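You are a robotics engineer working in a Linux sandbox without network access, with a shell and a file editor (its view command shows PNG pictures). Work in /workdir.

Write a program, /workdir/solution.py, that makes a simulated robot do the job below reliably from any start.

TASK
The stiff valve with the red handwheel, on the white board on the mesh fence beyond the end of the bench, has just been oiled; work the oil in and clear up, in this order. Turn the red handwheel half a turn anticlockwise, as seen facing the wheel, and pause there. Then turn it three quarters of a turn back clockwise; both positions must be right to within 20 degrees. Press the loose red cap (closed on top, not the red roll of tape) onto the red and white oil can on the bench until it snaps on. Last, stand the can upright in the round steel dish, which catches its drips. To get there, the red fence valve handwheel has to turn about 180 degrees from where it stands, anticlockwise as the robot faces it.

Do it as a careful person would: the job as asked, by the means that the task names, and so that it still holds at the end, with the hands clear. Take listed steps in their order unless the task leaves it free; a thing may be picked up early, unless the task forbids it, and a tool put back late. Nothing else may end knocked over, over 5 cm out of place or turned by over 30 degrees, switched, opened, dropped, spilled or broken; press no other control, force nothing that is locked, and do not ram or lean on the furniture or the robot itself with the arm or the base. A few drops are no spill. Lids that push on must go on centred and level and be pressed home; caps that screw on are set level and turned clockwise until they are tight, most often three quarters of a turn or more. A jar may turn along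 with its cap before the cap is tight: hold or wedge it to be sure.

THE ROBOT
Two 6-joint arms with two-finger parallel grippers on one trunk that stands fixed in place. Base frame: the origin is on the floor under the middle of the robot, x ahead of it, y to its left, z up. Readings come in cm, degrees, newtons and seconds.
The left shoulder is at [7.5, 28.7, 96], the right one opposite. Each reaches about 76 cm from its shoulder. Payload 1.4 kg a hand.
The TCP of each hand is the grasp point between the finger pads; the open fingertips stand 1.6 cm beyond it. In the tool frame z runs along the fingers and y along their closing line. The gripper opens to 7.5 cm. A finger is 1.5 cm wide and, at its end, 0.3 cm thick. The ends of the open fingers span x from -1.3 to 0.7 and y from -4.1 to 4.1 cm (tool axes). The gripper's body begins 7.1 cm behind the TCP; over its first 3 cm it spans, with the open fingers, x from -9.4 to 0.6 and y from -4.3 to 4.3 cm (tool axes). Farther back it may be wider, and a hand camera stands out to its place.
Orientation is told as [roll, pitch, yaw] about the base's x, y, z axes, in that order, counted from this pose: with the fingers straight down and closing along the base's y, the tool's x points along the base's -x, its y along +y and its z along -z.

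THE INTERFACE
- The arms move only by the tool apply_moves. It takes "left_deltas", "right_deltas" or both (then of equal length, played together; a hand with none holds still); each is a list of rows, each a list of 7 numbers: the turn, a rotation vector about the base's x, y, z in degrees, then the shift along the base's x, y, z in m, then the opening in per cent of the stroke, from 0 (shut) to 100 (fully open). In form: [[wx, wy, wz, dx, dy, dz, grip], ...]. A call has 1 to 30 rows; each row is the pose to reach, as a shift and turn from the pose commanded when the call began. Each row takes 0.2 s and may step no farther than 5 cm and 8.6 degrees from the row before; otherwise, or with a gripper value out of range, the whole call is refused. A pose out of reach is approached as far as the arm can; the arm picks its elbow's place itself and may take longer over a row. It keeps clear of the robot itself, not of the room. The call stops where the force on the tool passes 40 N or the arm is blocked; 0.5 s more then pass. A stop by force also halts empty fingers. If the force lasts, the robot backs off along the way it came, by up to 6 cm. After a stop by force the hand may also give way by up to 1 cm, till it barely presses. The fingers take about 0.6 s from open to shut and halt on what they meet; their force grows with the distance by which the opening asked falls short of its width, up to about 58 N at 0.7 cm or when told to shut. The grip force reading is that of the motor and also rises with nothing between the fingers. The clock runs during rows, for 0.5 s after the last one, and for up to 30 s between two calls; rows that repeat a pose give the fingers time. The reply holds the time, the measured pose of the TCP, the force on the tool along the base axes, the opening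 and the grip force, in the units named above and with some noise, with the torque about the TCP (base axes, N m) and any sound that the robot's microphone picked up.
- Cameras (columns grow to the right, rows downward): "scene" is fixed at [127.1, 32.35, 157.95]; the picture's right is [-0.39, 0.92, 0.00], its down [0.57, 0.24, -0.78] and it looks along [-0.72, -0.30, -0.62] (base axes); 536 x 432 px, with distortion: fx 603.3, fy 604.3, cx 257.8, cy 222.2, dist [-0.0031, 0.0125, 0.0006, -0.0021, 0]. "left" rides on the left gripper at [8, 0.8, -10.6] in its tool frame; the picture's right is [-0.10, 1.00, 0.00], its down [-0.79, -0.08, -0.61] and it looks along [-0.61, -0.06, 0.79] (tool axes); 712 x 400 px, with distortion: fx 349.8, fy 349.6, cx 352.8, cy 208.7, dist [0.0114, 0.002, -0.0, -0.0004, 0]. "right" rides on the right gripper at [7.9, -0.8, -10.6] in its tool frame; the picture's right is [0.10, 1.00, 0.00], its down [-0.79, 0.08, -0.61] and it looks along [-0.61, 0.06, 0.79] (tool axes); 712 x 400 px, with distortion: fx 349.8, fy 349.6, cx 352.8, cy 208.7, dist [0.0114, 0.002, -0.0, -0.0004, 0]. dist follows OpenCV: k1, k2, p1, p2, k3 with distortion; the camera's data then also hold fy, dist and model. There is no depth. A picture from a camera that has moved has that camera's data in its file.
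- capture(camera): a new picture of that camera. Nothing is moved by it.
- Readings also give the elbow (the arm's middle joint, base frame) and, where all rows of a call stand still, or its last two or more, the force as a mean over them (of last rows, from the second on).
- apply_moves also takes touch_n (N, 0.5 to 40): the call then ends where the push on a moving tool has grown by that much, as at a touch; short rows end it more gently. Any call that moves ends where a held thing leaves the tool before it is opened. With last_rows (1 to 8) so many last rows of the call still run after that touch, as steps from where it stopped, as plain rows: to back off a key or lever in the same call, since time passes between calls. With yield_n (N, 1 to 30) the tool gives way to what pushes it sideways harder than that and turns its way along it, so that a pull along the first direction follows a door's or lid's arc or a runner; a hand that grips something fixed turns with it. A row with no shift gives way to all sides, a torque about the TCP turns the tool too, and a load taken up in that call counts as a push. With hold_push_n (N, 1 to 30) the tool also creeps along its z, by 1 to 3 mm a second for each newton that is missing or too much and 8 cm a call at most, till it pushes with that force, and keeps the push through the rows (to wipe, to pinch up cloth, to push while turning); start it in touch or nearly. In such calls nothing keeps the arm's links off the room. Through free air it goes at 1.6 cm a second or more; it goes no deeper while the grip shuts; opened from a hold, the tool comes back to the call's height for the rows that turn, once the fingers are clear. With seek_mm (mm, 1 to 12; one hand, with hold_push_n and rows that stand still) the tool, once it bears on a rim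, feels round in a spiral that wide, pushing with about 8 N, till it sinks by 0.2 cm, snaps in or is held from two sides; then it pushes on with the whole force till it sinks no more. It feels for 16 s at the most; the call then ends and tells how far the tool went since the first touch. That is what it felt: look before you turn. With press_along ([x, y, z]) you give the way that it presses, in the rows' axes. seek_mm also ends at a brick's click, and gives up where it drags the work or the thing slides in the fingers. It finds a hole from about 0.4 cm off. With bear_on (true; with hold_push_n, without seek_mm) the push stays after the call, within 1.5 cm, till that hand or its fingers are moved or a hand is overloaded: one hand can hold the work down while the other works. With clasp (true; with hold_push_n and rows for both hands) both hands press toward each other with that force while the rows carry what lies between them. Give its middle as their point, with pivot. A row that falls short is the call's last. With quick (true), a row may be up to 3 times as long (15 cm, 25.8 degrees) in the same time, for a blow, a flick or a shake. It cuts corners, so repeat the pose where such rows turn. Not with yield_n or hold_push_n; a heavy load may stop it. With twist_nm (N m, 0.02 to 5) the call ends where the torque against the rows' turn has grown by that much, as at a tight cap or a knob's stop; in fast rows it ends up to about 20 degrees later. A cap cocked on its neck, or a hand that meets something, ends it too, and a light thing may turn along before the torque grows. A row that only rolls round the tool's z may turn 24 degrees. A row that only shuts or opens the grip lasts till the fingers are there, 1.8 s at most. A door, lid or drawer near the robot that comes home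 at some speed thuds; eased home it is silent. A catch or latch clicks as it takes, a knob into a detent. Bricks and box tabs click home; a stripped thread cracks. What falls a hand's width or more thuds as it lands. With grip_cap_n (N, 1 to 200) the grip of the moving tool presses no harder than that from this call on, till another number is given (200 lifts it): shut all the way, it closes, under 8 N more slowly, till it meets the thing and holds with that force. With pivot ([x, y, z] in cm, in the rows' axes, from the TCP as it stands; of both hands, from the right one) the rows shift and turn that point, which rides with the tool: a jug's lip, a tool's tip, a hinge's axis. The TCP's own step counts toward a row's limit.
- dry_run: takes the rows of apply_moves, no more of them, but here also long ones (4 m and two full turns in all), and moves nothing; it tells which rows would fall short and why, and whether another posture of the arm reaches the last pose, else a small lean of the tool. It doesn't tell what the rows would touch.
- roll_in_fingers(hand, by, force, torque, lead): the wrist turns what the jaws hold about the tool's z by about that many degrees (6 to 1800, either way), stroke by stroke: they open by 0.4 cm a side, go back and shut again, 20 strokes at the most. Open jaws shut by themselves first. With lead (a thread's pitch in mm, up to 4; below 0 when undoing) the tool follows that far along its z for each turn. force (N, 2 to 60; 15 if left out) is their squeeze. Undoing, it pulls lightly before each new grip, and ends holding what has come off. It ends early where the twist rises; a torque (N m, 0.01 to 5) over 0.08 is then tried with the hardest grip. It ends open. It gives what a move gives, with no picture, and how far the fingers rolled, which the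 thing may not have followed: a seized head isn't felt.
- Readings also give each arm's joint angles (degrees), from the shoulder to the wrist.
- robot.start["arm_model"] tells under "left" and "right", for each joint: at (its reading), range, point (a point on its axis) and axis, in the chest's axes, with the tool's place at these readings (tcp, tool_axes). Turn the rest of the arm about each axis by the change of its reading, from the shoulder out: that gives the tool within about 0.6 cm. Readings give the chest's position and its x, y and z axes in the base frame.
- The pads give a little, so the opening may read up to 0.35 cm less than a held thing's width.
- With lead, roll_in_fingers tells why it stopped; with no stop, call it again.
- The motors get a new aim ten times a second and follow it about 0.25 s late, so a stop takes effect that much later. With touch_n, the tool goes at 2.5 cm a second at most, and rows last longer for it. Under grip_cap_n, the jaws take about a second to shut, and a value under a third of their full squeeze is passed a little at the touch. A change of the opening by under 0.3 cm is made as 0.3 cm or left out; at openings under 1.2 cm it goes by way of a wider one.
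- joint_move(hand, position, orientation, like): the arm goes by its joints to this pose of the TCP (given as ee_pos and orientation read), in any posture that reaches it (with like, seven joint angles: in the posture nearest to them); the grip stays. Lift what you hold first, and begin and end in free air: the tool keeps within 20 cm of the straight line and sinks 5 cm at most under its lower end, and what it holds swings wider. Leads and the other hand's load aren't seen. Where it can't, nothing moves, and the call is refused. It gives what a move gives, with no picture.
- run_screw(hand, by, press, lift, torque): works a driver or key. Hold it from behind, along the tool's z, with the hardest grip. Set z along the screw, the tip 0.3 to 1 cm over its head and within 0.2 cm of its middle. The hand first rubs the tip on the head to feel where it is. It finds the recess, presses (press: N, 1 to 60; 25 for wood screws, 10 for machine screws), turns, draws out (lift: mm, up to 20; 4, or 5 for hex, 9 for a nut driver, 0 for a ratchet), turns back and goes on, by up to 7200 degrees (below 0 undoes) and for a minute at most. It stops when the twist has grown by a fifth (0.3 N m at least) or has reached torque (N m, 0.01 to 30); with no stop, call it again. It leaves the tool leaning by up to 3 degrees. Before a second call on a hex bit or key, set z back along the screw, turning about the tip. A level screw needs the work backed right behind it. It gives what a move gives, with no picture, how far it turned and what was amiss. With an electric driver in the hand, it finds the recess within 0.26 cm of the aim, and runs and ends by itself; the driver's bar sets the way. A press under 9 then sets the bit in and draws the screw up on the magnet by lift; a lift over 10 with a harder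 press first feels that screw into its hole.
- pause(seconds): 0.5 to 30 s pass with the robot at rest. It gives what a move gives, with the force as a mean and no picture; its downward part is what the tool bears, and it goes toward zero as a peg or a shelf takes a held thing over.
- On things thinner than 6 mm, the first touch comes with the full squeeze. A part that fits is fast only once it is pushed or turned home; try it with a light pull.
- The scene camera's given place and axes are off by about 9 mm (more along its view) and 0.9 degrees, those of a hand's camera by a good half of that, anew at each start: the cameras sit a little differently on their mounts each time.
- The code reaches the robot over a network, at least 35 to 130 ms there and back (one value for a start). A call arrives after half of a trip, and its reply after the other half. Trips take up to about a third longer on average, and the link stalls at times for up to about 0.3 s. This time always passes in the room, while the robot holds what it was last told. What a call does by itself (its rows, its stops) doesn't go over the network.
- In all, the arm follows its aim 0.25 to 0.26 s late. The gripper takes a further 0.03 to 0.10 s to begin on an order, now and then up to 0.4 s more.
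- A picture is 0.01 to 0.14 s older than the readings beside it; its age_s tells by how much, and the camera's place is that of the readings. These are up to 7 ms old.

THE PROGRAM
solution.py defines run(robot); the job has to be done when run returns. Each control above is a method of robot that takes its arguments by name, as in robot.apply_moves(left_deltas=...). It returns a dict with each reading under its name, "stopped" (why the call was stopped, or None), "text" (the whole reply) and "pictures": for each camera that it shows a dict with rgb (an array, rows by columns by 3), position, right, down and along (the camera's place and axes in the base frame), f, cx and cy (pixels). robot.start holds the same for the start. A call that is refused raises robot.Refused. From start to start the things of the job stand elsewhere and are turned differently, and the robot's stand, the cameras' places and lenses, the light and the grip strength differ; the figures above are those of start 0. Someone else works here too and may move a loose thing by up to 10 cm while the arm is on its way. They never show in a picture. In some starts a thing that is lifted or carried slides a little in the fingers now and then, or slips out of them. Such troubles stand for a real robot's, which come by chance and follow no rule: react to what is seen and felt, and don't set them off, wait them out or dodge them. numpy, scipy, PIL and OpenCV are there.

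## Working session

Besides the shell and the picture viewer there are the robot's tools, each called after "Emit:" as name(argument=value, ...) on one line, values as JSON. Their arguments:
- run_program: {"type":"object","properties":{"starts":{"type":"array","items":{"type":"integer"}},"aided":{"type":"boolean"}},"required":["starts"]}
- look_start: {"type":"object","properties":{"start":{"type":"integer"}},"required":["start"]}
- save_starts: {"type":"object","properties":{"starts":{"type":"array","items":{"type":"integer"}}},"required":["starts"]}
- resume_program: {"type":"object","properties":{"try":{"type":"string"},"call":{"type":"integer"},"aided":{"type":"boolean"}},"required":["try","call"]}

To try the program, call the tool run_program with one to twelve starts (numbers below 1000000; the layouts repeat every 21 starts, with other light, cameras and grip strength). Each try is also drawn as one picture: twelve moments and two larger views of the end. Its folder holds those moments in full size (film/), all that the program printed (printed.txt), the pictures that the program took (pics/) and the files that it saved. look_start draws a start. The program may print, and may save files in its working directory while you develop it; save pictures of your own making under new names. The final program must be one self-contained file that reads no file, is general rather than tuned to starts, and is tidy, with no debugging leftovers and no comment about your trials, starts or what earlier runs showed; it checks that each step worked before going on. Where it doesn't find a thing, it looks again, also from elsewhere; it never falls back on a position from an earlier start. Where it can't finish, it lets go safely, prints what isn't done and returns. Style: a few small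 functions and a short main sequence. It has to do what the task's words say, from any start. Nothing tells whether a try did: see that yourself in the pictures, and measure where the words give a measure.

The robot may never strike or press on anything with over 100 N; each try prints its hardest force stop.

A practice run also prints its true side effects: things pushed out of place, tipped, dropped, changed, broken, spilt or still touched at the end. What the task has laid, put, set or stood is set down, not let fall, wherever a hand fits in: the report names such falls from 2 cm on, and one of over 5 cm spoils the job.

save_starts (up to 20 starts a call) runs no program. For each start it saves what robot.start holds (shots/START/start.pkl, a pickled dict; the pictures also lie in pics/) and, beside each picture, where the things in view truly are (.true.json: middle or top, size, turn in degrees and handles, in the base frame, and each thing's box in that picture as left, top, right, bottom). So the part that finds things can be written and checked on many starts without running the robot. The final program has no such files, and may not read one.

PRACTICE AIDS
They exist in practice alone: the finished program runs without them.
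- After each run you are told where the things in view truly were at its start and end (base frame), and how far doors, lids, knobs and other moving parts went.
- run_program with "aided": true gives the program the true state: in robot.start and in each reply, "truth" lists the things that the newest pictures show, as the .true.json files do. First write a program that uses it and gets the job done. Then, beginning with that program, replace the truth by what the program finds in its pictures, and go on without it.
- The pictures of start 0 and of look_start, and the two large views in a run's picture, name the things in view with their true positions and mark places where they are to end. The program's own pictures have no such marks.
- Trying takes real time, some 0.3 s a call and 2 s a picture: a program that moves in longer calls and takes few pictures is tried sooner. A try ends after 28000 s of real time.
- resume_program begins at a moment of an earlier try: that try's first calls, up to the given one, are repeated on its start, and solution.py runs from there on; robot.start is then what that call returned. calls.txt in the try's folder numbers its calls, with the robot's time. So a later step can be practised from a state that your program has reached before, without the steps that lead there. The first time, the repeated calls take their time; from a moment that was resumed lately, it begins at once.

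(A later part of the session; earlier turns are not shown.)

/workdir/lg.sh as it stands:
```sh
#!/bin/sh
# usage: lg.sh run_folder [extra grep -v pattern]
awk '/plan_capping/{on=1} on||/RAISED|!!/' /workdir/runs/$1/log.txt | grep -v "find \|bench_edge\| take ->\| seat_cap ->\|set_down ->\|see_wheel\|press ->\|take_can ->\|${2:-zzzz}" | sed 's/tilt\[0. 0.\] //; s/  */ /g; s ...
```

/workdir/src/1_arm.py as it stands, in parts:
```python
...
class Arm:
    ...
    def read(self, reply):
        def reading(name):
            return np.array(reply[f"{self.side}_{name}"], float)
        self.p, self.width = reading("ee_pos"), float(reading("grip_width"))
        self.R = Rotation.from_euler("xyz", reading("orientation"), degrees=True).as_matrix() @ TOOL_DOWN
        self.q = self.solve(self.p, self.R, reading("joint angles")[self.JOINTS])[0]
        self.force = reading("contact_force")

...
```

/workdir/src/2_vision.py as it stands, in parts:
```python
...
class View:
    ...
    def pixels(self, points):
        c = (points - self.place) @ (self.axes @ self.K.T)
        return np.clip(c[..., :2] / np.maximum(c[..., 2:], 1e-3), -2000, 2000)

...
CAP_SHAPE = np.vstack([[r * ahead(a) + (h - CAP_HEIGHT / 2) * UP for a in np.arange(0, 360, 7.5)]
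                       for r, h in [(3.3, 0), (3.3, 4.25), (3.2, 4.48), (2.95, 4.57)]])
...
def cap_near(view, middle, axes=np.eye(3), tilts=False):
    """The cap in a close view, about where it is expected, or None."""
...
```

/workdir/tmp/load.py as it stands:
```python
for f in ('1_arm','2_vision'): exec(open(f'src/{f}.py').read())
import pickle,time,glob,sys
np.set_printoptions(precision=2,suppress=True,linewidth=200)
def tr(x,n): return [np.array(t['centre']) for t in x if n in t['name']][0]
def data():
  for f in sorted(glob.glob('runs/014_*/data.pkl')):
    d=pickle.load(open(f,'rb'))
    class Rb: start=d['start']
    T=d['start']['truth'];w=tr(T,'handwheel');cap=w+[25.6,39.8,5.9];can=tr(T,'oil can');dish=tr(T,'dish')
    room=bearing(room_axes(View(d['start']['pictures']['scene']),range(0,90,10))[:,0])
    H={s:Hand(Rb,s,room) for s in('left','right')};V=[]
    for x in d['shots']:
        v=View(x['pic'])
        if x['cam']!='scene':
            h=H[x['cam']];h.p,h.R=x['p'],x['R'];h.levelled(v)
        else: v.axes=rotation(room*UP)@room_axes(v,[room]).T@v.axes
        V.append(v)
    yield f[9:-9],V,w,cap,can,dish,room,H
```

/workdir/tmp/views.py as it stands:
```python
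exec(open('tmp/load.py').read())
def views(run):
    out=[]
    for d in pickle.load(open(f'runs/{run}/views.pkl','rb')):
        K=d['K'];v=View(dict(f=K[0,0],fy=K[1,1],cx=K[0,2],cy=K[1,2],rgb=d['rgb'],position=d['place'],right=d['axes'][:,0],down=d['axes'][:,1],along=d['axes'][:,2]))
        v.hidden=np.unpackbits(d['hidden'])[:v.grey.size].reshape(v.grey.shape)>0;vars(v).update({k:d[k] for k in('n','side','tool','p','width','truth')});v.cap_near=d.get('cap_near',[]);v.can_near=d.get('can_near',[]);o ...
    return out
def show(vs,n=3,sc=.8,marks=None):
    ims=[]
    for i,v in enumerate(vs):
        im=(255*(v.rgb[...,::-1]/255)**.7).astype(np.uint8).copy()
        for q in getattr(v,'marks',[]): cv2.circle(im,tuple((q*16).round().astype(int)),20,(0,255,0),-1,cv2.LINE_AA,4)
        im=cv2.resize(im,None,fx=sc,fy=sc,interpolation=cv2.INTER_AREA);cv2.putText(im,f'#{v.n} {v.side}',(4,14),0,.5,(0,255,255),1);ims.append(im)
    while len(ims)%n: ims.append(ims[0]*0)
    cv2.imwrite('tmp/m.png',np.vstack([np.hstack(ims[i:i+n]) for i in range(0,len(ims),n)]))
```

Emit:
run_program(starts=[53,54,55,56,57,58,59,60,61,62,69], aided=true)

```text
start 53: the program ran to its end; ended at 306 s after 264 calls; force stops 0; side effects: none; picture: runs/027_start53/film.png
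truly, at the start (base frame, cm): red fence valve handwheel middle [44.5, -34.8, 68.4], turned to 360.0 degrees (shut 0.0, open 1440.0); penetrating oil can middle [64.4, 11.9, 80.1], turned 135.0 degrees; steel parts dish middle [54.6, 35.8, 74.1], turned -113.0 degrees
truly, at the end (base frame, cm): red fence valve handwheel middle [44.5, -34.8, 68.4], turned to 267.4 degrees (shut 0.0, open 1440.0); penetrating oil can middle [55.1, 35.8, 81.5], turned 162.0 degrees; steel parts dish middle [54.6, 35.8, 74.1], turned -113.0 degrees; lid middle [55.1, 35.8, 88.7], turned 152.0 degrees; red tie tab middle [56.1, -36.6, 76.9], turned to -0.0 degrees (shut 0.0, open 25.0)
truly, parts that move: red fence valve handwheel turns from 0 (shut) to 1440 (open) degrees: 360 at the start, 267.4 to 540.8 on the way, 267.4 at the end; red tie tab turns from 0 (shut) to 25 (open) degrees: -0 at the start, -0 to -0 on the way, -0 at the end; yellow cable tie tail turns from 0 (shut) to 30 (open) degrees: -0 at the start, -0 to -0 on the way, -0 at the end; green bench valve handwheel turns from 0 (shut) to 1440 (open) degrees: 0 at the start, 0 to 0 on the way, 0 at the end; fittings drawer slides from 0 (shut) to 340 (open) mm: 0 at the start, 0 to 0 on the way, 0 at the end
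All done.

start 54: the program ran to its end; ended at 264 s after 215 calls; force stops 0; side effects: none; picture: runs/027_start54/film.png
truly, at the start (base frame, cm): red fence valve handwheel middle [40.9, -38.4, 68.4], turned to 360.0 degrees (shut 0.0, open 1440.0); penetrating oil can middle [60.2, 13.1, 80.1], turned -5.0 degrees; steel parts dish middle [62.5, 32.0, 74.1], turned 121.0 degrees; red tie tab middle [52.5, -40.2, 76.9], turned to -0.0 degrees (shut 0.0, open 25.0); lid middle [66.5, 1.4, 74.3], turned 135.0 degrees
truly, at the end (base frame, cm): red fence valve handwheel middle [40.9, -38.4, 68.4], turned to 267.8 degrees (shut 0.0, open 1440.0); penetrating oil can middle [62.3, 31.4, 81.5], turned 15.0 degrees; steel parts dish middle [62.5, 32.0, 74.1], turned 121.0 degrees; lid middle [62.3, 31.4, 88.7], turned 131.0 degrees; red tie tab middle [52.5, -40.2, 76.9], turned to -0.0 degrees (shut 0.0, open 25.0)
truly, parts that move: red fence valve handwheel turns from 0 (shut) to 1440 (open) degrees: 360 at the start, 267.8 to 540.6 on the way, 267.8 at the end; red tie tab turns from 0 (shut) to 25 (open) degrees: -0 at the start, -0 to -0 on the way, -0 at the end; yellow cable tie tail turns from 0 (shut) to 30 (open) degrees: -0 at the start, -0 to -0 on the way, -0 at the end; green bench valve handwheel turns from 0 (shut) to 1440 (open) degrees: 0 at the start, 0 to 0 on the way, 0 at the end; relief valve ring slides from 0 (shut) to 6 (open) mm: -0 at the start, -0 to -0 on the way, -0 at the end
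All done.

start 55: the program ran to its end; ended at 255 s after 218 calls; force stops 0; side effects: none; picture: runs/027_start55/film.png
truly, at the start (base frame, cm): red fence valve handwheel middle [40.9, -38.4, 68.4], turned to 360.0 degrees (shut 0.0, open 1440.0); penetrating oil can middle [57.0, 19.2, 80.1], turned -151.0 degrees; steel parts dish middle [47.0, 32.2, 74.1], turned 61.0 degrees; red tie tab middle [52.5, -40.2, 76.9], turned to -0.0 degrees (shut 0.0, open 25.0)
truly, at the end (base frame, cm): red fence valve handwheel middle [40.9, -38.4, 68.4], turned to 268.6 degrees (shut 0.0, open 1440.0); penetrating oil can middle [47.1, 31.8, 81.5], turned -137.0 degrees; steel parts dish middle [47.0, 32.2, 74.1], turned 61.0 degrees; lid middle [47.1, 31.8, 88.7], turned 163.0 degrees; red tie tab middle [52.5, -40.2, 76.9], turned to -0.0 degrees (shut 0.0, open 25.0)
truly, parts that move: red fence valve handwheel turns from 0 (shut) to 1440 (open) degrees: 360 at the start, 268.6 to 541 on the way, 268.6 at the end; red tie tab turns from 0 (shut) to 25 (open) degrees: -0 at the start, -0 to -0 on the way, -0 at the end; yellow cable tie tail turns from 0 (shut) to 30 (open) degrees: -0 at the start, -0 to -0 on the way, -0 at the end; green bench valve handwheel turns from 0 (shut) to 1440 (open) degrees: 0 at the start, 0 to 0 on the way, 0 at the end
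All done.

start 56: the program ran to its end; ended at 302 s after 266 calls; force stops 0; side effects: none; picture: runs/027_start56/film.png
truly, at the start (base frame, cm): red fence valve handwheel middle [40.9, -31.3, 68.4], turned to 360.0 degrees (shut 0.0, open 1440.0); penetrating oil can middle [61.2, 15.2, 80.1], turned 135.0 degrees; steel parts dish middle [50.3, 29.9, 74.1], turned -27.0 degrees; red tie tab middle [52.5, -33.1, 76.9], turned to -0.0 degrees (shut 0.0, open 25.0); lid middle [66.5, 8.5, 74.3], turned 135.0 degrees
truly, at the end (base frame, cm): red fence valve handwheel middle [40.9, -31.3, 68.4], turned to 269.5 degrees (shut 0.0, open 1440.0); penetrating oil can middle [50.0, 29.7, 81.5], turned 151.0 degrees; steel parts dish middle [50.3, 29.9, 74.1], turned -27.0 degrees; lid middle [50.0, 29.7, 88.7], turned 152.0 degrees; red tie tab middle [52.5, -33.1, 76.9], turned to -0.0 degrees (shut 0.0, open 25.0)
truly, parts that move: red fence valve handwheel turns from 0 (shut) to 1440 (open) degrees: 360 at the start, 269.5 to 540 on the way, 269.5 at the end; red tie tab turns from 0 (shut) to 25 (open) degrees: -0 at the start, -0 to -0 on the way, -0 at the end; yellow cable tie tail turns from 0 (shut) to 30 (open) degrees: -0 at the start, -0 to -0 on the way, -0 at the end; green bench valve handwheel turns from 0 (shut) to 1440 (open) degrees: 0 at the start, 0 to 0 on the way, 0 at the end; fittings drawer slides from 0 (shut) to 340 (open) mm: 0 at the start, 0 to 0 on the way, 0 at the end
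All done.

start 57: the program ran to its end; ended at 374 s after 324 calls; force stops 0; side effects: none; picture: runs/027_start57/film.png
truly, at the start (base frame, cm): red fence valve handwheel middle [44.5, -34.8, 68.4], turned to 360.0 degrees (shut 0.0, open 1440.0); penetrating oil can middle [57.6, 21.8, 80.1], turned -131.0 degrees; steel parts dish middle [62.7, 36.3, 74.1], turned -140.0 degrees; red tie tab middle [56.1, -36.6, 76.9], turned to -0.0 degrees (shut 0.0, open 25.0)
truly, at the end (base frame, cm): red fence valve handwheel middle [44.5, -34.8, 68.4], turned to 268.2 degrees (shut 0.0, open 1440.0); penetrating oil can middle [62.6, 36.5, 81.5], turned -107.0 degrees; steel parts dish middle [62.7, 36.3, 74.1], turned -140.0 degrees; lid middle [62.6, 36.5, 88.7], turned 172.0 degrees; red tie tab middle [56.1, -36.6, 76.9], turned to -0.0 degrees (shut 0.0, open 25.0)
truly, parts that move: red fence valve handwheel turns from 0 (shut) to 1440 (open) degrees: 360 at the start, 268.2 to 540.5 on the way, 268.2 at the end; red tie tab turns from 0 (shut) to 25 (open) degrees: -0 at the start, -0 to -0 on the way, -0 at the end; yellow cable tie tail turns from 0 (shut) to 30 (open) degrees: -0 at the start, -0 to -0 on the way, -0 at the end; green bench valve handwheel turns from 0 (shut) to 1440 (open) degrees: 0 at the start, 0 to 0 on the way, 0 at the end; fittings drawer slides from 0 (shut) to 340 (open) mm: 0 at the start, 0 to 0 on the way, 0 at the end
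Starting over: stopped in row 5 (left hand): the held thing left the tool; the commanded pose is now the measured one.
Starting over: something is in the way underneath.
Starting over: stopped in row 1 (left hand): the held thing left the tool; the commanded pose is now the measured one.
All done.

start 58: the program ran to its end; ended at 309 s after 253 calls; force stops 0; side effects: none; picture: runs/027_start58/film.png
truly, at the start (base frame, cm): red fence valve handwheel middle [44.5, -34.8, 68.4], turned to 360.0 degrees (shut 0.0, open 1440.0); penetrating oil can middle [56.6, 13.6, 80.1], turned -127.0 degrees; steel parts dish middle [53.3, 34.4, 74.1], turned 135.0 degrees
truly, at the end (base frame, cm): red fence valve handwheel middle [44.5, -34.8, 68.4], turned to 268.7 degrees (shut 0.0, open 1440.0); penetrating oil can middle [52.8, 34.0, 81.5], turned -104.0 degrees; steel parts dish middle [53.3, 34.4, 74.1], turned 135.0 degrees; lid middle [52.8, 34.0, 88.7], turned 150.0 degrees; red tie tab middle [56.1, -36.6, 76.9], turned to -0.0 degrees (shut 0.0, open 25.0)
truly, parts that move: red fence valve handwheel turns from 0 (shut) to 1440 (open) degrees: 360 at the start, 268.7 to 540.2 on the way, 268.7 at the end; red tie tab turns from 0 (shut) to 25 (open) degrees: -0 at the start, -0 to -0 on the way, -0 at the end; yellow cable tie tail turns from 0 (shut) to 30 (open) degrees: -0 at the start, -0 to -0 on the way, -0 at the end; green bench valve handwheel turns from 0 (shut) to 1440 (open) degrees: 0 at the start, 0 to 0 on the way, 0 at the end; fittings drawer slides from 0 (shut) to 340 (open) mm: 0 at the start, 0 to 0 on the way, 0 at the end
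All done.

start 59: the program ran to its end; ended at 725 s after 411 calls; force stops 0; side effects: none; picture: runs/027_start59/film.png
truly, at the start (base frame, cm): red fence valve handwheel middle [48.0, -38.4, 68.4], turned to 360.0 degrees (shut 0.0, open 1440.0); penetrating oil can middle [65.3, 12.0, 80.1], turned -120.0 degrees; steel parts dish middle [51.7, 26.8, 74.1], turned 63.0 degrees; red tie tab middle [59.6, -40.2, 76.9], turned to -0.0 degrees (shut 0.0, open 25.0)
truly, at the end (base frame, cm): red fence valve handwheel middle [48.0, -38.4, 68.4], turned to 269.5 degrees (shut 0.0, open 1440.0); penetrating oil can middle [63.0, 14.2, 80.1], turned -119.0 degrees; steel parts dish middle [51.7, 26.8, 74.1], turned 63.0 degrees; lid middle [63.0, 14.2, 87.3], turned 149.0 degrees; brass test port cap middle [86.4, 8.3, 78.9], turned 135.0 degrees; white valve adapter middle [75.0, 36.8, 74.8], turned -150.0 degrees; copper elbow middle [63.6, 49.5, 73.2], turned 135.0 degrees
truly, parts that move: red fence valve handwheel turns from 0 (shut) to 1440 (open) degrees: 360 at the start, 269.5 to 538 on the way, 269.5 at the end; red tie tab turns from 0 (shut) to 25 (open) degrees: -0 at the start, -0 to -0 on the way, -0 at the end; yellow cable tie tail turns from 0 (shut) to 30 (open) degrees: -0 at the start, -0 to -0 on the way, -0 at the end; green bench valve handwheel turns from 0 (shut) to 1440 (open) degrees: 0 at the start, 0 to 0 on the way, 0 at the end
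Starting over: the cap is not where it was.
Starting over: the cap is not where it was.
Starting over: things have been moved.
Starting over: the cap is not where it was.
Starting over: the cap is not where it was.
Starting over: the cap is not where it was.
Starting over: the cap is not where it was.
Starting over: the cap is not where it was.
Starting over: the cap is not where it was.
Starting over: the cap is not where it was.
Starting over: the cap is not where it was.
Starting over: the cap is not where it was.
Starting over: the cap is not where it was.
Not done: standing the can in the dish

start 60: the program ran to its end; ended at 316 s after 260 calls; force stops 0; side effects: none; picture: runs/027_start60/film.png
truly, at the start (base frame, cm): red fence valve handwheel middle [48.0, -38.4, 68.4], turned to 360.0 degrees (shut 0.0, open 1440.0); penetrating oil can middle [62.4, 16.1, 80.1], turned 161.0 degrees; steel parts dish middle [54.0, 31.7, 74.1], turned -2.0 degrees; red tie tab middle [59.6, -40.2, 76.9], turned to -0.0 degrees (shut 0.0, open 25.0)
truly, at the end (base frame, cm): red fence valve handwheel middle [48.0, -38.4, 68.4], turned to 269.5 degrees (shut 0.0, open 1440.0); penetrating oil can middle [54.4, 31.2, 81.5], turned 175.0 degrees; steel parts dish middle [54.0, 31.7, 74.1], turned -1.0 degrees; lid middle [54.4, 31.2, 88.7], turned 166.0 degrees
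truly, parts that move: red fence valve handwheel turns from 0 (shut) to 1440 (open) degrees: 360 at the start, 269.5 to 539.7 on the way, 269.5 at the end; red tie tab turns from 0 (shut) to 25 (open) degrees: -0 at the start, -0 to -0 on the way, -0 at the end; yellow cable tie tail turns from 0 (shut) to 30 (open) degrees: -0 at the start, -0 to -0 on the way, -0 at the end; green bench valve handwheel turns from 0 (shut) to 1440 (open) degrees: 0 at the start, 0 to 0 on the way, 0 at the end; fittings drawer slides from 0 (shut) to 340 (open) mm: 0 at the start, 0 to 0 on the way, 0 at the end
All done.

start 61: the program ran to its end; ended at 259 s after 213 calls; force stops 0; side effects: none; picture: runs/027_start61/film.png
truly, at the start (base frame, cm): red fence valve handwheel middle [40.9, -31.3, 68.4], turned to 360.0 degrees (shut 0.0, open 1440.0); penetrating oil can middle [60.0, 20.1, 80.1], turned 127.0 degrees; steel parts dish middle [43.6, 31.6, 74.1], turned 178.0 degrees; red tie tab middle [52.5, -33.1, 76.9], turned to -0.0 degrees (shut 0.0, open 25.0)
truly, at the end (base frame, cm): red fence valve handwheel middle [40.9, -31.3, 68.4], turned to 267.1 degrees (shut 0.0, open 1440.0); penetrating oil can middle [44.1, 31.4, 81.5], turned 139.0 degrees; steel parts dish middle [43.6, 31.6, 74.1], turned 178.0 degrees; lid middle [44.1, 31.4, 88.7], turned 136.0 degrees; red tie tab middle [52.5, -33.1, 76.9], turned to -0.0 degrees (shut 0.0, open 25.0)
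truly, parts that move: red fence valve handwheel turns from 0 (shut) to 1440 (open) degrees: 360 at the start, 267.1 to 541.8 on the way, 267.1 at the end; red tie tab turns from 0 (shut) to 25 (open) degrees: -0 at the start, -0 to -0 on the way, -0 at the end; yellow cable tie tail turns from 0 (shut) to 30 (open) degrees: -0 at the start, -0 to -0 on the way, -0 at the end; green bench valve handwheel turns from 0 (shut) to 1440 (open) degrees: 0 at the start, 0 to 0 on the way, 0 at the end; fittings drawer slides from 0 (shut) to 340 (open) mm: 0 at the start, 0 to 0 on the way, 0 at the end
All done.

start 62: the program ran to its end; ended at 560 s after 363 calls; force stops 0; side effects: oil spray tipped; picture: runs/027_start62/film.png
truly, at the start (base frame, cm): red fence valve handwheel middle [44.5, -34.8, 68.4], turned to 360.0 degrees (shut 0.0, open 1440.0); penetrating oil can middle [64.4, 11.9, 80.1], turned 135.0 degrees; steel parts dish middle [57.7, 33.4, 74.1], turned 125.0 degrees; red tie tab middle [56.1, -36.6, 76.9], turned to -0.0 degrees (shut 0.0, open 25.0)
truly, at the end (base frame, cm): red fence valve handwheel middle [44.5, -34.8, 68.4], turned to 270.0 degrees (shut 0.0, open 1440.0); penetrating oil can middle [58.2, 19.6, 75.3], turned -105.0 degrees; steel parts dish middle [57.7, 33.4, 74.1], turned 125.0 degrees
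truly, parts that move: red fence valve handwheel turns from 0 (shut) to 1440 (open) degrees: 360 at the start, 270 to 539.3 on the way, 270 at the end; red tie tab turns from 0 (shut) to 25 (open) degrees: -0 at the start, -0 to -0 on the way, -0 at the end; yellow cable tie tail turns from 0 (shut) to 30 (open) degrees: -0 at the start, -0 to -0 on the way, -0 at the end; green bench valve handwheel turns from 0 (shut) to 1440 (open) degrees: 0 at the start, 0 to 0 on the way, 0 at the end
Starting over: stopped in row 6 (left hand): the held thing left the tool; the commanded pose is now the measured one.
Starting over: the can is not to be seen.
Starting over: the can is not to be seen.
Starting over: the can is not to be seen.
Starting over: the can is not to be seen.
Starting over: the can is not to be seen.
Starting over: the can is not to be seen.
Starting over: the can is not to be seen.
Starting over: the can is not to be seen.
Starting over: the can is not to be seen.
Starting over: the can is not to be seen.
Starting over: the can is not to be seen.
Starting over: the can is not to be seen.
Starting over: the can is not to be seen.
Starting over: the can is not to be seen.
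Not done: capping the can, standing the can in the dish

start 69: the program ran to its end; ended at 298 s after 254 calls; force stops 0; side effects: none; picture: runs/027_start69/film.png
truly, at the start (base frame, cm): red fence valve handwheel middle [40.9, -31.3, 68.4], turned to 360.0 degrees (shut 0.0, open 1440.0); penetrating oil can middle [60.5, 15.8, 80.1], turned 135.0 degrees; steel parts dish middle [48.8, 25.9, 74.1], turned -50.0 degrees; red tie tab middle [52.5, -33.1, 76.9], turned to -0.0 degrees (shut 0.0, open 25.0); lid middle [66.5, 8.5, 74.3], turned 135.0 degrees
truly, at the end (base frame, cm): red fence valve handwheel middle [40.9, -31.3, 68.4], turned to 267.3 degrees (shut 0.0, open 1440.0); penetrating oil can middle [49.2, 26.4, 81.5], turned 144.0 degrees; steel parts dish middle [48.8, 25.9, 74.1], turned -50.0 degrees; lid middle [49.2, 26.4, 88.7], turned 139.0 degrees; red tie tab middle [52.5, -33.1, 76.9], turned to -0.0 degrees (shut 0.0, open 25.0)
truly, parts that move: red fence valve handwheel turns from 0 (shut) to 1440 (open) degrees: 360 at the start, 267.3 to 541.4 on the way, 267.3 at the end; red tie tab turns from 0 (shut) to 25 (open) degrees: -0 at the start, -0 to -0 on the way, -0 at the end; yellow cable tie tail turns from 0 (shut) to 30 (open) degrees: -0 at the start, -0 to -0 on the way, -0 at the end; green bench valve handwheel turns from 0 (shut) to 1440 (open) degrees: 0 at the start, 0 to 0 on the way, 0 at the end; fittings drawer slides from 0 (shut) to 340 (open) mm: 0 at the start, 0 to 0 on the way, 0 at the end; relief valve ring slides from 0 (shut) to 6 (open) mm: -0 at the start, -0 to -0 on the way, -0 at the end
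All done.
```

```bash
cd /workdir; ./lg.sh 027_start59 | head -40; echo; ./lg.sh 027_start62 | head -14; echo;  ./lg.sh 027_start57 | tail -48
```

```text
 178.3 #128 plan_capping -> (right, Grasp(h26 dip14 z0.4), None) | 
 201.7 #135 cap_near | cap=[73.5, 1.4, 74.3]
 201.7 #135 take RAISED Failed('the cap is not where it was')
 203.2 #136 grip | r p[68.54 1.05 77.34] w7.46 F[-5. -2. 3.] push0 | cap=[73.5, 1.4, 74.3] can=[65.3, 12.0, 80.1]
 207.0 #138 withdraw | r p[63.29 -1.65 93.52] w7.46 F[ 1. 0. -4.] push0 | cap=[73.5, 1.4, 74.3] can=[65.3, 12.0, 80.1]
 210.8 #143 plan_capping -> (right, Grasp(h26 dip14 z0.9), None) | 
 234.4 #150 cap_near | cap=[73.5, 1.4, 74.3]
 234.4 #150 take RAISED Failed('the cap is not where it was')
 236.0 #151 grip | r p[68.69 0.97 77.42] w7.46 F[-5. -3. 4.] push0 | cap=[73.5, 1.4, 74.3] can=[65.3, 12.0, 80.1]
 239.8 #153 withdraw | r p[63.64 -1.75 93.19] w7.46 F[-2. -1. -4.] push0 | cap=[73.5, 1.4, 74.3] can=[65.3, 12.0, 80.1]
 243.6 #158 plan_capping -> (left, Grasp(h9 dip20 z0.9), [63. 15.27 72. ]) | 
 265.1 #166 can_near -> [65.8 11.66 72.77] | can=[65.3, 12.0, 80.1]
 275.9 #175 grip | l p[65.49 11.74 84.11] w6.51 F[-0. 1. 1.] push0 | cap=[73.5, 1.4, 74.3] can=[65.3, 12.1, 80.1]
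 278.7 #178 carry_can | can=[65.2, 12.1, 82.2] dish=[51.7, 26.8, 74.1]
 279.7 #179 carry_can | can=[62.3, 13.2, 82.5] dish=[51.7, 26.8, 74.1]
 282.1 #182 carry_can | can=[62.3, 13.5, 80.9] dish=[51.7, 26.8, 74.1]
 289.4 #191 bear_down | l p[62.47 13.32 83.93] w6.51 F[-3. -0. 5.] push3 | cap=[73.5, 1.4, 74.3] can=[62.3, 13.6, 80.1]
 291.8 #193 grip | l p[62.47 13.25 84.09] w7.49 F[0. 0. 1.] push0 | cap=[73.5, 1.4, 74.3] can=[62.3, 13.6, 80.1]
 294.8 #195 withdraw | l p[58.63 14.36 94.73] w7.49 F[-0. -0. -3.] push0 | cap=[73.5, 1.4, 74.3] can=[62.3, 13.6, 80.1]
 298.4 #200 plan_capping -> (right, Grasp(h26 dip14 z1.4), None) | 
 316.8 #204 take RAISED Failed('things have been moved')
 322.9 #209 plan_capping -> (right, Grasp(h26 dip14 z1.4), None) | 
 347.0 #216 cap_near | cap=[73.5, 1.4, 74.3]
 347.0 #216 take RAISED Failed('the cap is not where it was')
 348.5 #217 grip | r p[68.95 0.88 77.3 ] w7.46 F[-6. -2. 4.] push0 | cap=[73.5, 1.4, 74.3] can=[62.3, 13.6, 80.1]
 352.3 #219 withdraw | r p[63.96 -1.75 93.2 ] w7.46 F[-1. -1. -2.] push0 | cap=[73.5, 1.4, 74.3] can=[62.3, 13.6, 80.1]
 356.2 #224 plan_capping -> (right, Grasp(h26 dip14 z0.9), None) | 
 380.9 #231 cap_near | cap=[73.5, 1.4, 74.3]
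 380.9 #231 take RAISED Failed('the cap is not where it was')
 382.5 #232 grip | r p[68.91 0.81 77.3 ] w7.46 F[-5. -1. 4.] push0 | cap=[73.5, 1.4, 74.3] can=[62.3, 13.6, 80.1]
 386.3 #234 withdraw | r p[63.9 -1.82 93.36] w7.46 F[ 4. 2. -4.] push0 | cap=[73.5, 1.4, 74.3] can=[62.3, 13.6, 80.1]
 390.1 #239 plan_capping -> (right, Grasp(h26 dip11 z0.9), None) | 
 414.4 #246 cap_near | cap=[73.5, 1.4, 74.3]
 414.4 #246 take RAISED Failed('the cap is not where it was')
 415.9 #247 grip | r p[68.88 1.07 77.54] w7.46 F[-4. -3. 4.] push0 | cap=[73.5, 1.4, 74.3] can=[62.3, 13.6, 80.1]
 419.8 #249 withdraw | r p[63.78 -1.75 93.45] w7.46 F[-6. -2. -2.] push0 | cap=[73.5, 1.4, 74.3] can=[62.3, 13.6, 80.1]
 423.6 #254 plan_capping -> (right, Grasp(h26 dip14 z0.9), None) | 
 447.5 #261 cap_near | cap=[73.5, 1.4, 74.3]
 447.5 #261 take RAISED Failed('the cap is not where it was')
 449.1 #262 grip | r p[68.9 0.82 77.37] w7.46 F[-6. -2. 4.] push0 | cap=[73.5, 1.4, 74.3] can=[62.3, 13.6, 80.1]

 179.4 #126 plan_capping -> (left, Grasp(h1 dip35 z0.9), [55.81 19.28 72. ]) | 
 195.6 #135 can_near -> [64.99 11.68 72.22] | can=[64.4, 11.9, 80.1]
 206.0 #143 grip | l p[64.69 11.66 83.49] w6.46 F[-4. 1. 0.] push0 | cap=[70.0, 4.9, 74.3] can=[64.4, 12.0, 80.1]
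 211.8 #149 carry_can | can=[64.7, 12.1, 80.1] dish=[57.7, 33.4, 74.1]
 214.4 !! stopped in row 6 (left hand): the held thing left the tool; the commanded pose is now the 
 214.4 #150 carry_can RAISED Failed('stopped in row 6 (left hand): the held thing left the tool; the commanded pose is now the measured one')
 216.2 #151 grip | l p[55.96 17.26 86.85] w7.46 F[-1. 1. 0.] push0 | cap=[70.0, 4.9, 74.3] can=[58.2, 19.6, 75.3]
 219.1 #153 withdraw | l p[51.81 18.25 94.34] w7.46 F[-0. 1. -3.] push0 | cap=[70.0, 4.9, 74.3] can=[58.2, 19.6, 75.3]

 162.8 #116 plan_capping -> (left, Grasp(h-21 dip35 z0.9), None) | 
 178.4 #124 cap_near -> Cap([71.12 4.65 73.36] m0.96) | cap=[70.0, 4.9, 74.3]
 188.8 #133 grip | l p[70.93 4.7 74.57] w6.5 F[-2. 0. -1.] push0 | cap=[70.2, 5.0, 74.3] can=[57.6, 21.8, 80.1]
 192.2 #136 cap_near -> Cap([67.44 6.12 91.61] tilt[ 1.3 -0.72] m0.94) | cap=[66.6, 6.3, 92.3]
 198.3 #142 cap_near -> Cap([50.19 22.86 92.32] tilt[-0.39 0.08] m0.95) | cap=[49.4, 22.8, 93.4]
 198.3 #142 can_near -> [58.81 21.93 70.82] | can=[57.6, 21.8, 80.1]
 202.3 #146 cap_near -> Cap([58.64 21.97 88.53] tilt[ 0.17 -0.12] m0.95) | cap=[57.8, 22.0, 89.6]
 202.3 #146 can_near -> [58.31 21.88 71.09] | can=[57.6, 21.8, 80.1]
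 210.8 #156 bear_down | l p[57.95 21.88 87.38] w6.5 F[ 3. -0. 4.] push5 | cap=[57.6, 22.0, 87.4] can=[57.6, 21.9, 80.1]
 216.5 !! heard: snap
 216.5 #162 bear_down | l p[57.85 22.08 87. ] w6.5 F[-2. -0. 14.] push13 | cap=[57.6, 21.9, 87.3] can=[57.6, 21.9, 80.1]
 219.4 #164 grip | l p[58.1 22.01 87.35] w7.49 F[-3. -1. 0.] push0 | cap=[57.6, 21.9, 87.3] can=[57.6, 21.9, 80.1]
 222.0 #166 withdraw | l p[52.89 22.79 93.27] w7.49 F[-1. -1. -4.] push0 | cap=[57.6, 21.9, 87.3] can=[57.6, 21.9, 80.1]
 240.7 #188 cap_near -> Cap([58.72 21.72 86.13] m0.92) | cap=[57.6, 21.9, 87.3]
 248.8 #194 grip | l p[58.5 21.78 82.08] w6.5 F[-3. -0. 1.] push0 | cap=[57.6, 21.9, 87.3] can=[57.6, 21.9, 80.1]
 252.1 #197 carry_can | can=[57.4, 21.9, 85.8] dish=[62.7, 36.3, 74.1]
 252.1 #200 rim_over_tcp -> 1.80 | can=[57.4, 21.9, 85.8]
 255.0 !! stopped in row 5 (left hand): the held thing left the tool; the commanded pose is now the 
 255.0 #201 carry_can RAISED Failed('stopped in row 5 (left hand): the held thing left the tool; the commanded pose is now the measured one')
 256.8 #202 grip | l p[62.63 29.42 92.2 ] w7.49 F[ 1. -0. 0.] push0 | cap=[57.9, 23.6, 87.3] can=[57.9, 23.6, 80.1]
 259.3 #204 withdraw | l p[57.06 29.53 93.76] w7.49 F[3. 0. 0.] push0 | cap=[57.9, 23.6, 87.3] can=[57.9, 23.6, 80.1]
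 274.1 #221 cap_near -> Cap([59.08 23.76 86.14] m0.90) | cap=[57.9, 23.6, 87.3]
 281.5 #226 grip | l p[58.87 23.76 82.14] w6.5 F[-3. 0. 1.] push0 | cap=[57.9, 23.8, 87.3] can=[57.9, 23.8, 80.1]
 284.4 #228 carry_can | can=[55.7, 24.1, 80.2] dish=[62.7, 36.3, 74.1]
 284.4 #231 rim_over_tcp -> -4.10 | can=[55.7, 24.1, 80.2]
 291.4 #239 bear_down | l p[58.86 23.77 87.97] w6.16 F[ 3. -0. 3.] push3 | cap=[56.0, 24.2, 87.4] can=[55.7, 24.1, 80.2]
 291.4 #239 set_down RAISED Failed('something is in the way underneath')
 291.4 #239 bear_down | l p[58.86 23.77 87.97] w6.16 F[ 3. -0. 3.] push3 | cap=[56.0, 24.2, 87.4] can=[55.7, 24.1, 80.2]
 293.8 #241 grip | l p[58.9 23.75 88.04] w7.49 F[0. 0. 1.] push0 | cap=[55.4, 24.1, 87.3] can=[55.4, 24.1, 80.1]
 296.4 #243 withdraw | l p[53.29 24.43 93.04] w7.49 F[ 0. 0. -5.] push0 | cap=[55.4, 24.1, 87.3] can=[55.4, 24.1, 80.1]
 310.1 #260 cap_near -> Cap([56.67 23.94 86.17] m0.90) | cap=[55.4, 24.1, 87.3]
 318.2 #266 grip | l p[56.38 23.96 82.05] w6.5 F[-3. -1. 1.] push0 | cap=[55.4, 24.1, 87.3] can=[55.4, 24.1, 80.1]
 320.5 !! stopped in row 1 (left hand): the held thing left the tool; the commanded pose is now the 
 320.5 #268 carry_can RAISED Failed('stopped in row 1 (left hand): the held thing left the tool; the commanded pose is now the measured one')
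 322.3 #269 grip | l p[57.4 23.82 89.56] w7.49 F[-0. 1. 0.] push0 | cap=[55.0, 24.1, 87.3] can=[55.0, 24.1, 80.1]
 325.1 #271 withdraw | l p[51.71 24.56 93.18] w7.49 F[-1. -2. -2.] push0 | cap=[55.0, 24.1, 87.3] can=[55.0, 24.1, 80.1]
 338.9 #288 cap_near -> Cap([56.17 24.1 86.13] m0.91) | cap=[55.0, 24.1, 87.3]
 346.1 #293 grip | l p[56. 24.12 82.24] w6.5 F[-3. 0. 1.] push0 | cap=[55.0, 24.1, 87.3] can=[55.0, 24.1, 80.1]
 349.4 #296 carry_can | can=[54.8, 24.2, 86.0] dish=[62.7, 36.3, 74.1]
 349.4 #299 rim_over_tcp -> 1.70 | can=[54.8, 24.2, 86.0]
 353.6 #301 carry_can | can=[62.7, 36.3, 86.4] dish=[62.7, 36.3, 74.1]
 353.6 #304 rim_over_tcp -> 1.70 | can=[62.7, 36.3, 86.4]
 356.7 #306 carry_can | can=[62.8, 36.4, 82.6] dish=[62.7, 36.3, 74.1]
 364.0 #315 bear_down | l p[63.79 36.21 83.69] w6.5 F[-4. 0. 3.] push3 | cap=[62.8, 36.5, 88.7] can=[62.7, 36.5, 81.5]
 366.4 #317 grip | l p[63.82 36.25 83.76] w7.49 F[-1. 1. 0.] push0 | cap=[62.6, 36.5, 88.7] can=[62.6, 36.5, 81.5]
 369.4 #319 withdraw | l p[58.17 35.56 92.95] w7.49 F[-5. 0. -2.] push0 | cap=[62.6, 36.5, 88.7] can=[62.6, 36.5, 81.5]
```

```bash
cd /workdir; awk '$1>=143 && $1<=151' runs/027_start62/moves.txt | sed 's/  */ /g' | cut -c1-200; echo; awk '($1>=194 && $1<=202)||($1>=226&&$1<=234)||($1>=266&&$1<=269)' runs/027_start57/moves.txt | sed 's/  */ /g' | cut -c1-200; echo;  awk '($1>=178 && $1<=180)' runs/026_start49/moves.txt | sed 's/  */ /g' | cut -c1-200; cat > tmp/a.py <<'E'
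exec(open('tmp/views.py').read())
vs=[v for v in views('027_start59') if v.cap_near][:6]
for v in vs:
    a,k=v.cap_near[0]; v.marks=v.pixels(a[0]+CAP_SHAPE[::4]); print(v.n,v.place,a[0],v.p)
show(vs,2,1)
E
python tmp/a.py
```

```text
143 206.0 l 7 [64.69, 11.66, 83.49] e65 w 6.46 g 40.1 F [-4. 1. 0.] push 0.0 cap=[70.0, 4.9, 74.3] can=[64.4, 12.0, 80.1]
144 207.2 l 3 [64.18, 11.82, 84.01] e63 w 6.46 g 39.8 F [-10. 3. -4.] push -2.5 cap=[70.0, 4.9, 74.3] can=[63.8, 12.3, 80.5]
145 208.1 l 1 [64.49, 11.72, 84.87] e62 w 6.46 g 40.4 F [-3. 1. -5.] push -2.5 cap=[70.0, 4.9, 74.3] can=[64.1, 12.2, 81.3]
146 208.9 l 1 [65.01, 11.59, 86.54] e62 w 6.53 g 1.0 F [ 5. -1. -3.] push -2.5 cap=[70.0, 4.9, 74.3] can=[64.6, 12.1, 80.0]
147 210.2 l 1 [65.27, 11.58, 86.86] e62 w 6.14 g 39.8 F [ 2. -0. -4.] push -2.5 cap=[70.0, 4.9, 74.3] can=[64.7, 12.1, 80.1]
148 211.0 l 1 [65.23, 11.54, 86.85] e62 w 6.14 g 39.0 F [ 9. -3. -2.] push -2.5 cap=[70.0, 4.9, 74.3] can=[64.7, 12.1, 80.1]
149 211.8 l 1 [65.23, 11.55, 86.83] e62 w 6.14 g 40.3 F [10. -4. -1.] push -2.5 cap=[70.0, 4.9, 74.3] can=[64.7, 12.1, 80.1]
150 214.4 l 6 [55.98, 17.3, 86.88] e102 w 2.02 g 0.0 F [-1. -0. -0.] push -2.5 cap=[70.0, 4.9, 74.3] can=[58.1, 19.3, 75.3] stopped in row 6 (left hand): the held thing left the tool; the commanded po
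151 216.2 l 4 [55.96, 17.26, 86.85] e102 w 7.46 g 0.0 F [-1. 1. 0.] push 0.0 cap=[70.0, 4.9, 74.3] can=[58.2, 19.6, 75.3]

194 248.8 l 7 [58.5, 21.78, 82.08] e117 w 6.5 g 41.1 F [-3. -0. 1.] push 0.0 cap=[57.6, 21.9, 87.3] can=[57.6, 21.9, 80.1]
195 250.4 l 5 [58.1, 21.83, 86.78] e115 w 6.5 g 40.5 F [-1. 0. -7.] push -2.5 cap=[57.4, 21.9, 91.8] can=[57.1, 22.0, 84.6]
196 251.3 l 1 [58.28, 21.79, 87.68] e115 w 6.5 g 40.5 F [ 6. -1. -6.] push -2.5 cap=[57.5, 21.9, 92.7] can=[57.3, 21.9, 85.5]
197 252.1 l 1 [58.36, 21.88, 87.91] e115 w 6.5 g 41.0 F [-3. -0. -5.] push -2.5 cap=[57.5, 21.9, 93.0] can=[57.4, 21.9, 85.8]
201 255.0 l 8 [62.65, 29.45, 92.22] e108 w 3.0 g 0.1 F [-1. 0. -1.] push -2.5 cap=[57.9, 23.6, 87.3] can=[57.9, 23.6, 80.1] stopped in row 5 (left hand): the held thing left the tool; the commanded po
202 256.8 l 4 [62.63, 29.42, 92.2] e108 w 7.49 g 0.1 F [ 1. -0. 0.] push 0.0 cap=[57.9, 23.6, 87.3] can=[57.9, 23.6, 80.1]
226 281.5 l 7 [58.87, 23.76, 82.14] e117 w 6.5 g 41.0 F [-3. 0. 1.] push 0.0 cap=[57.9, 23.8, 87.3] can=[57.9, 23.8, 80.1]
227 283.6 l 5 [59.36, 23.67, 88.08] e114 w 6.16 g 40.6 F [1. 0. 0.] push -2.5 cap=[56.4, 24.1, 87.4] can=[56.3, 24.0, 80.2]
228 284.4 l 1 [58.97, 23.73, 88.15] e114 w 6.16 g 41.4 F [ 2. -0. -2.] push -2.5 cap=[56.0, 24.2, 87.4] can=[55.7, 24.1, 80.2]
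232 285.7 l 1 [58.97, 23.73, 88.13] e114 w 6.16 g 41.4 F [ 0. 0. -1.] push -2.5 cap=[56.0, 24.2, 87.4] can=[55.7, 24.1, 80.2]
233 286.5 l 1 [58.92, 23.7, 88.09] e114 w 6.16 g 41.0 F [ 3. -0. 0.] push -1.8 cap=[56.0, 24.2, 87.4] can=[55.7, 24.1, 80.2]
234 287.3 l 1 [58.91, 23.71, 88.08] e114 w 6.16 g 41.1 F [ 3. -1. -0.] push -1.1 cap=[56.0, 24.2, 87.4] can=[55.7, 24.1, 80.2]
266 318.2 l 7 [56.38, 23.96, 82.05] e124 w 6.5 g 40.7 F [-3. -1. 1.] push 0.0 cap=[55.4, 24.1, 87.3] can=[55.4, 24.1, 80.1]
267 319.8 l 5 [57.16, 23.72, 89.27] e121 w 5.85 g 0.1 F [-2. -0. -2.] push -2.5 cap=[54.7, 24.1, 87.5] can=[54.8, 24.1, 80.3]
268 320.5 l 1 [57.4, 23.86, 89.55] e121 w 3.69 g 0.1 F [-1. -0. -2.] push -2.5 cap=[55.0, 24.1, 87.3] can=[55.0, 24.1, 80.1] stopped in row 1 (left hand): the held thing left the tool; the commanded p
269 322.3 l 4 [57.4, 23.82, 89.56] e121 w 7.49 g 0.1 F [-0. 1. 0.] push 0.0 cap=[55.0, 24.1, 87.3] can=[55.0, 24.1, 80.1]

178 224.9 l 7 [61.84, 22.67, 81.84] e106 w 6.5 g 43.2 F [-2. 0. 2.] push 0.0 cap=[60.8, 22.5, 87.3] can=[60.8, 22.5, 80.1]
179 227.2 l 5 [62.92, 22.59, 89.35] e103 w 3.31 g 0.1 F [ 3. -1. -2.] push -2.5 cap=[59.3, 23.1, 87.3] can=[59.3, 23.1, 80.1] stopped in row 5 (left hand): the held thing left the tool; the commanded 
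180 229.0 l 4 [62.94, 22.52, 89.34] e103 w 7.51 g 0.1 F [ 1. -0. -0.] push 0.0 cap=[59.3, 23.1, 87.3] can=[59.3, 23.1, 80.1]
135 [58.39 -4.47 72.35] [73.72  3.49 74.3 ] [68.53  1.04 77.31]
150 [58.5  -4.54 72.54] [73.98  3.52 74.3 ] [68.68  0.97 77.41]
216 [58.77 -4.58 72.33] [74.25  3.38 74.3 ] [68.94  0.88 77.28]
231 [58.72 -4.71 72.43] [74.18  3.31 74.3 ] [68.89  0.84 77.29]
246 [58.98 -4.39 71.88] [74.12  3.47 74.3 ] [68.86  1.03 77.43]
261 [58.68 -4.63 72.46] [74.18  3.31 74.3 ] [68.88  0.83 77.36]
```

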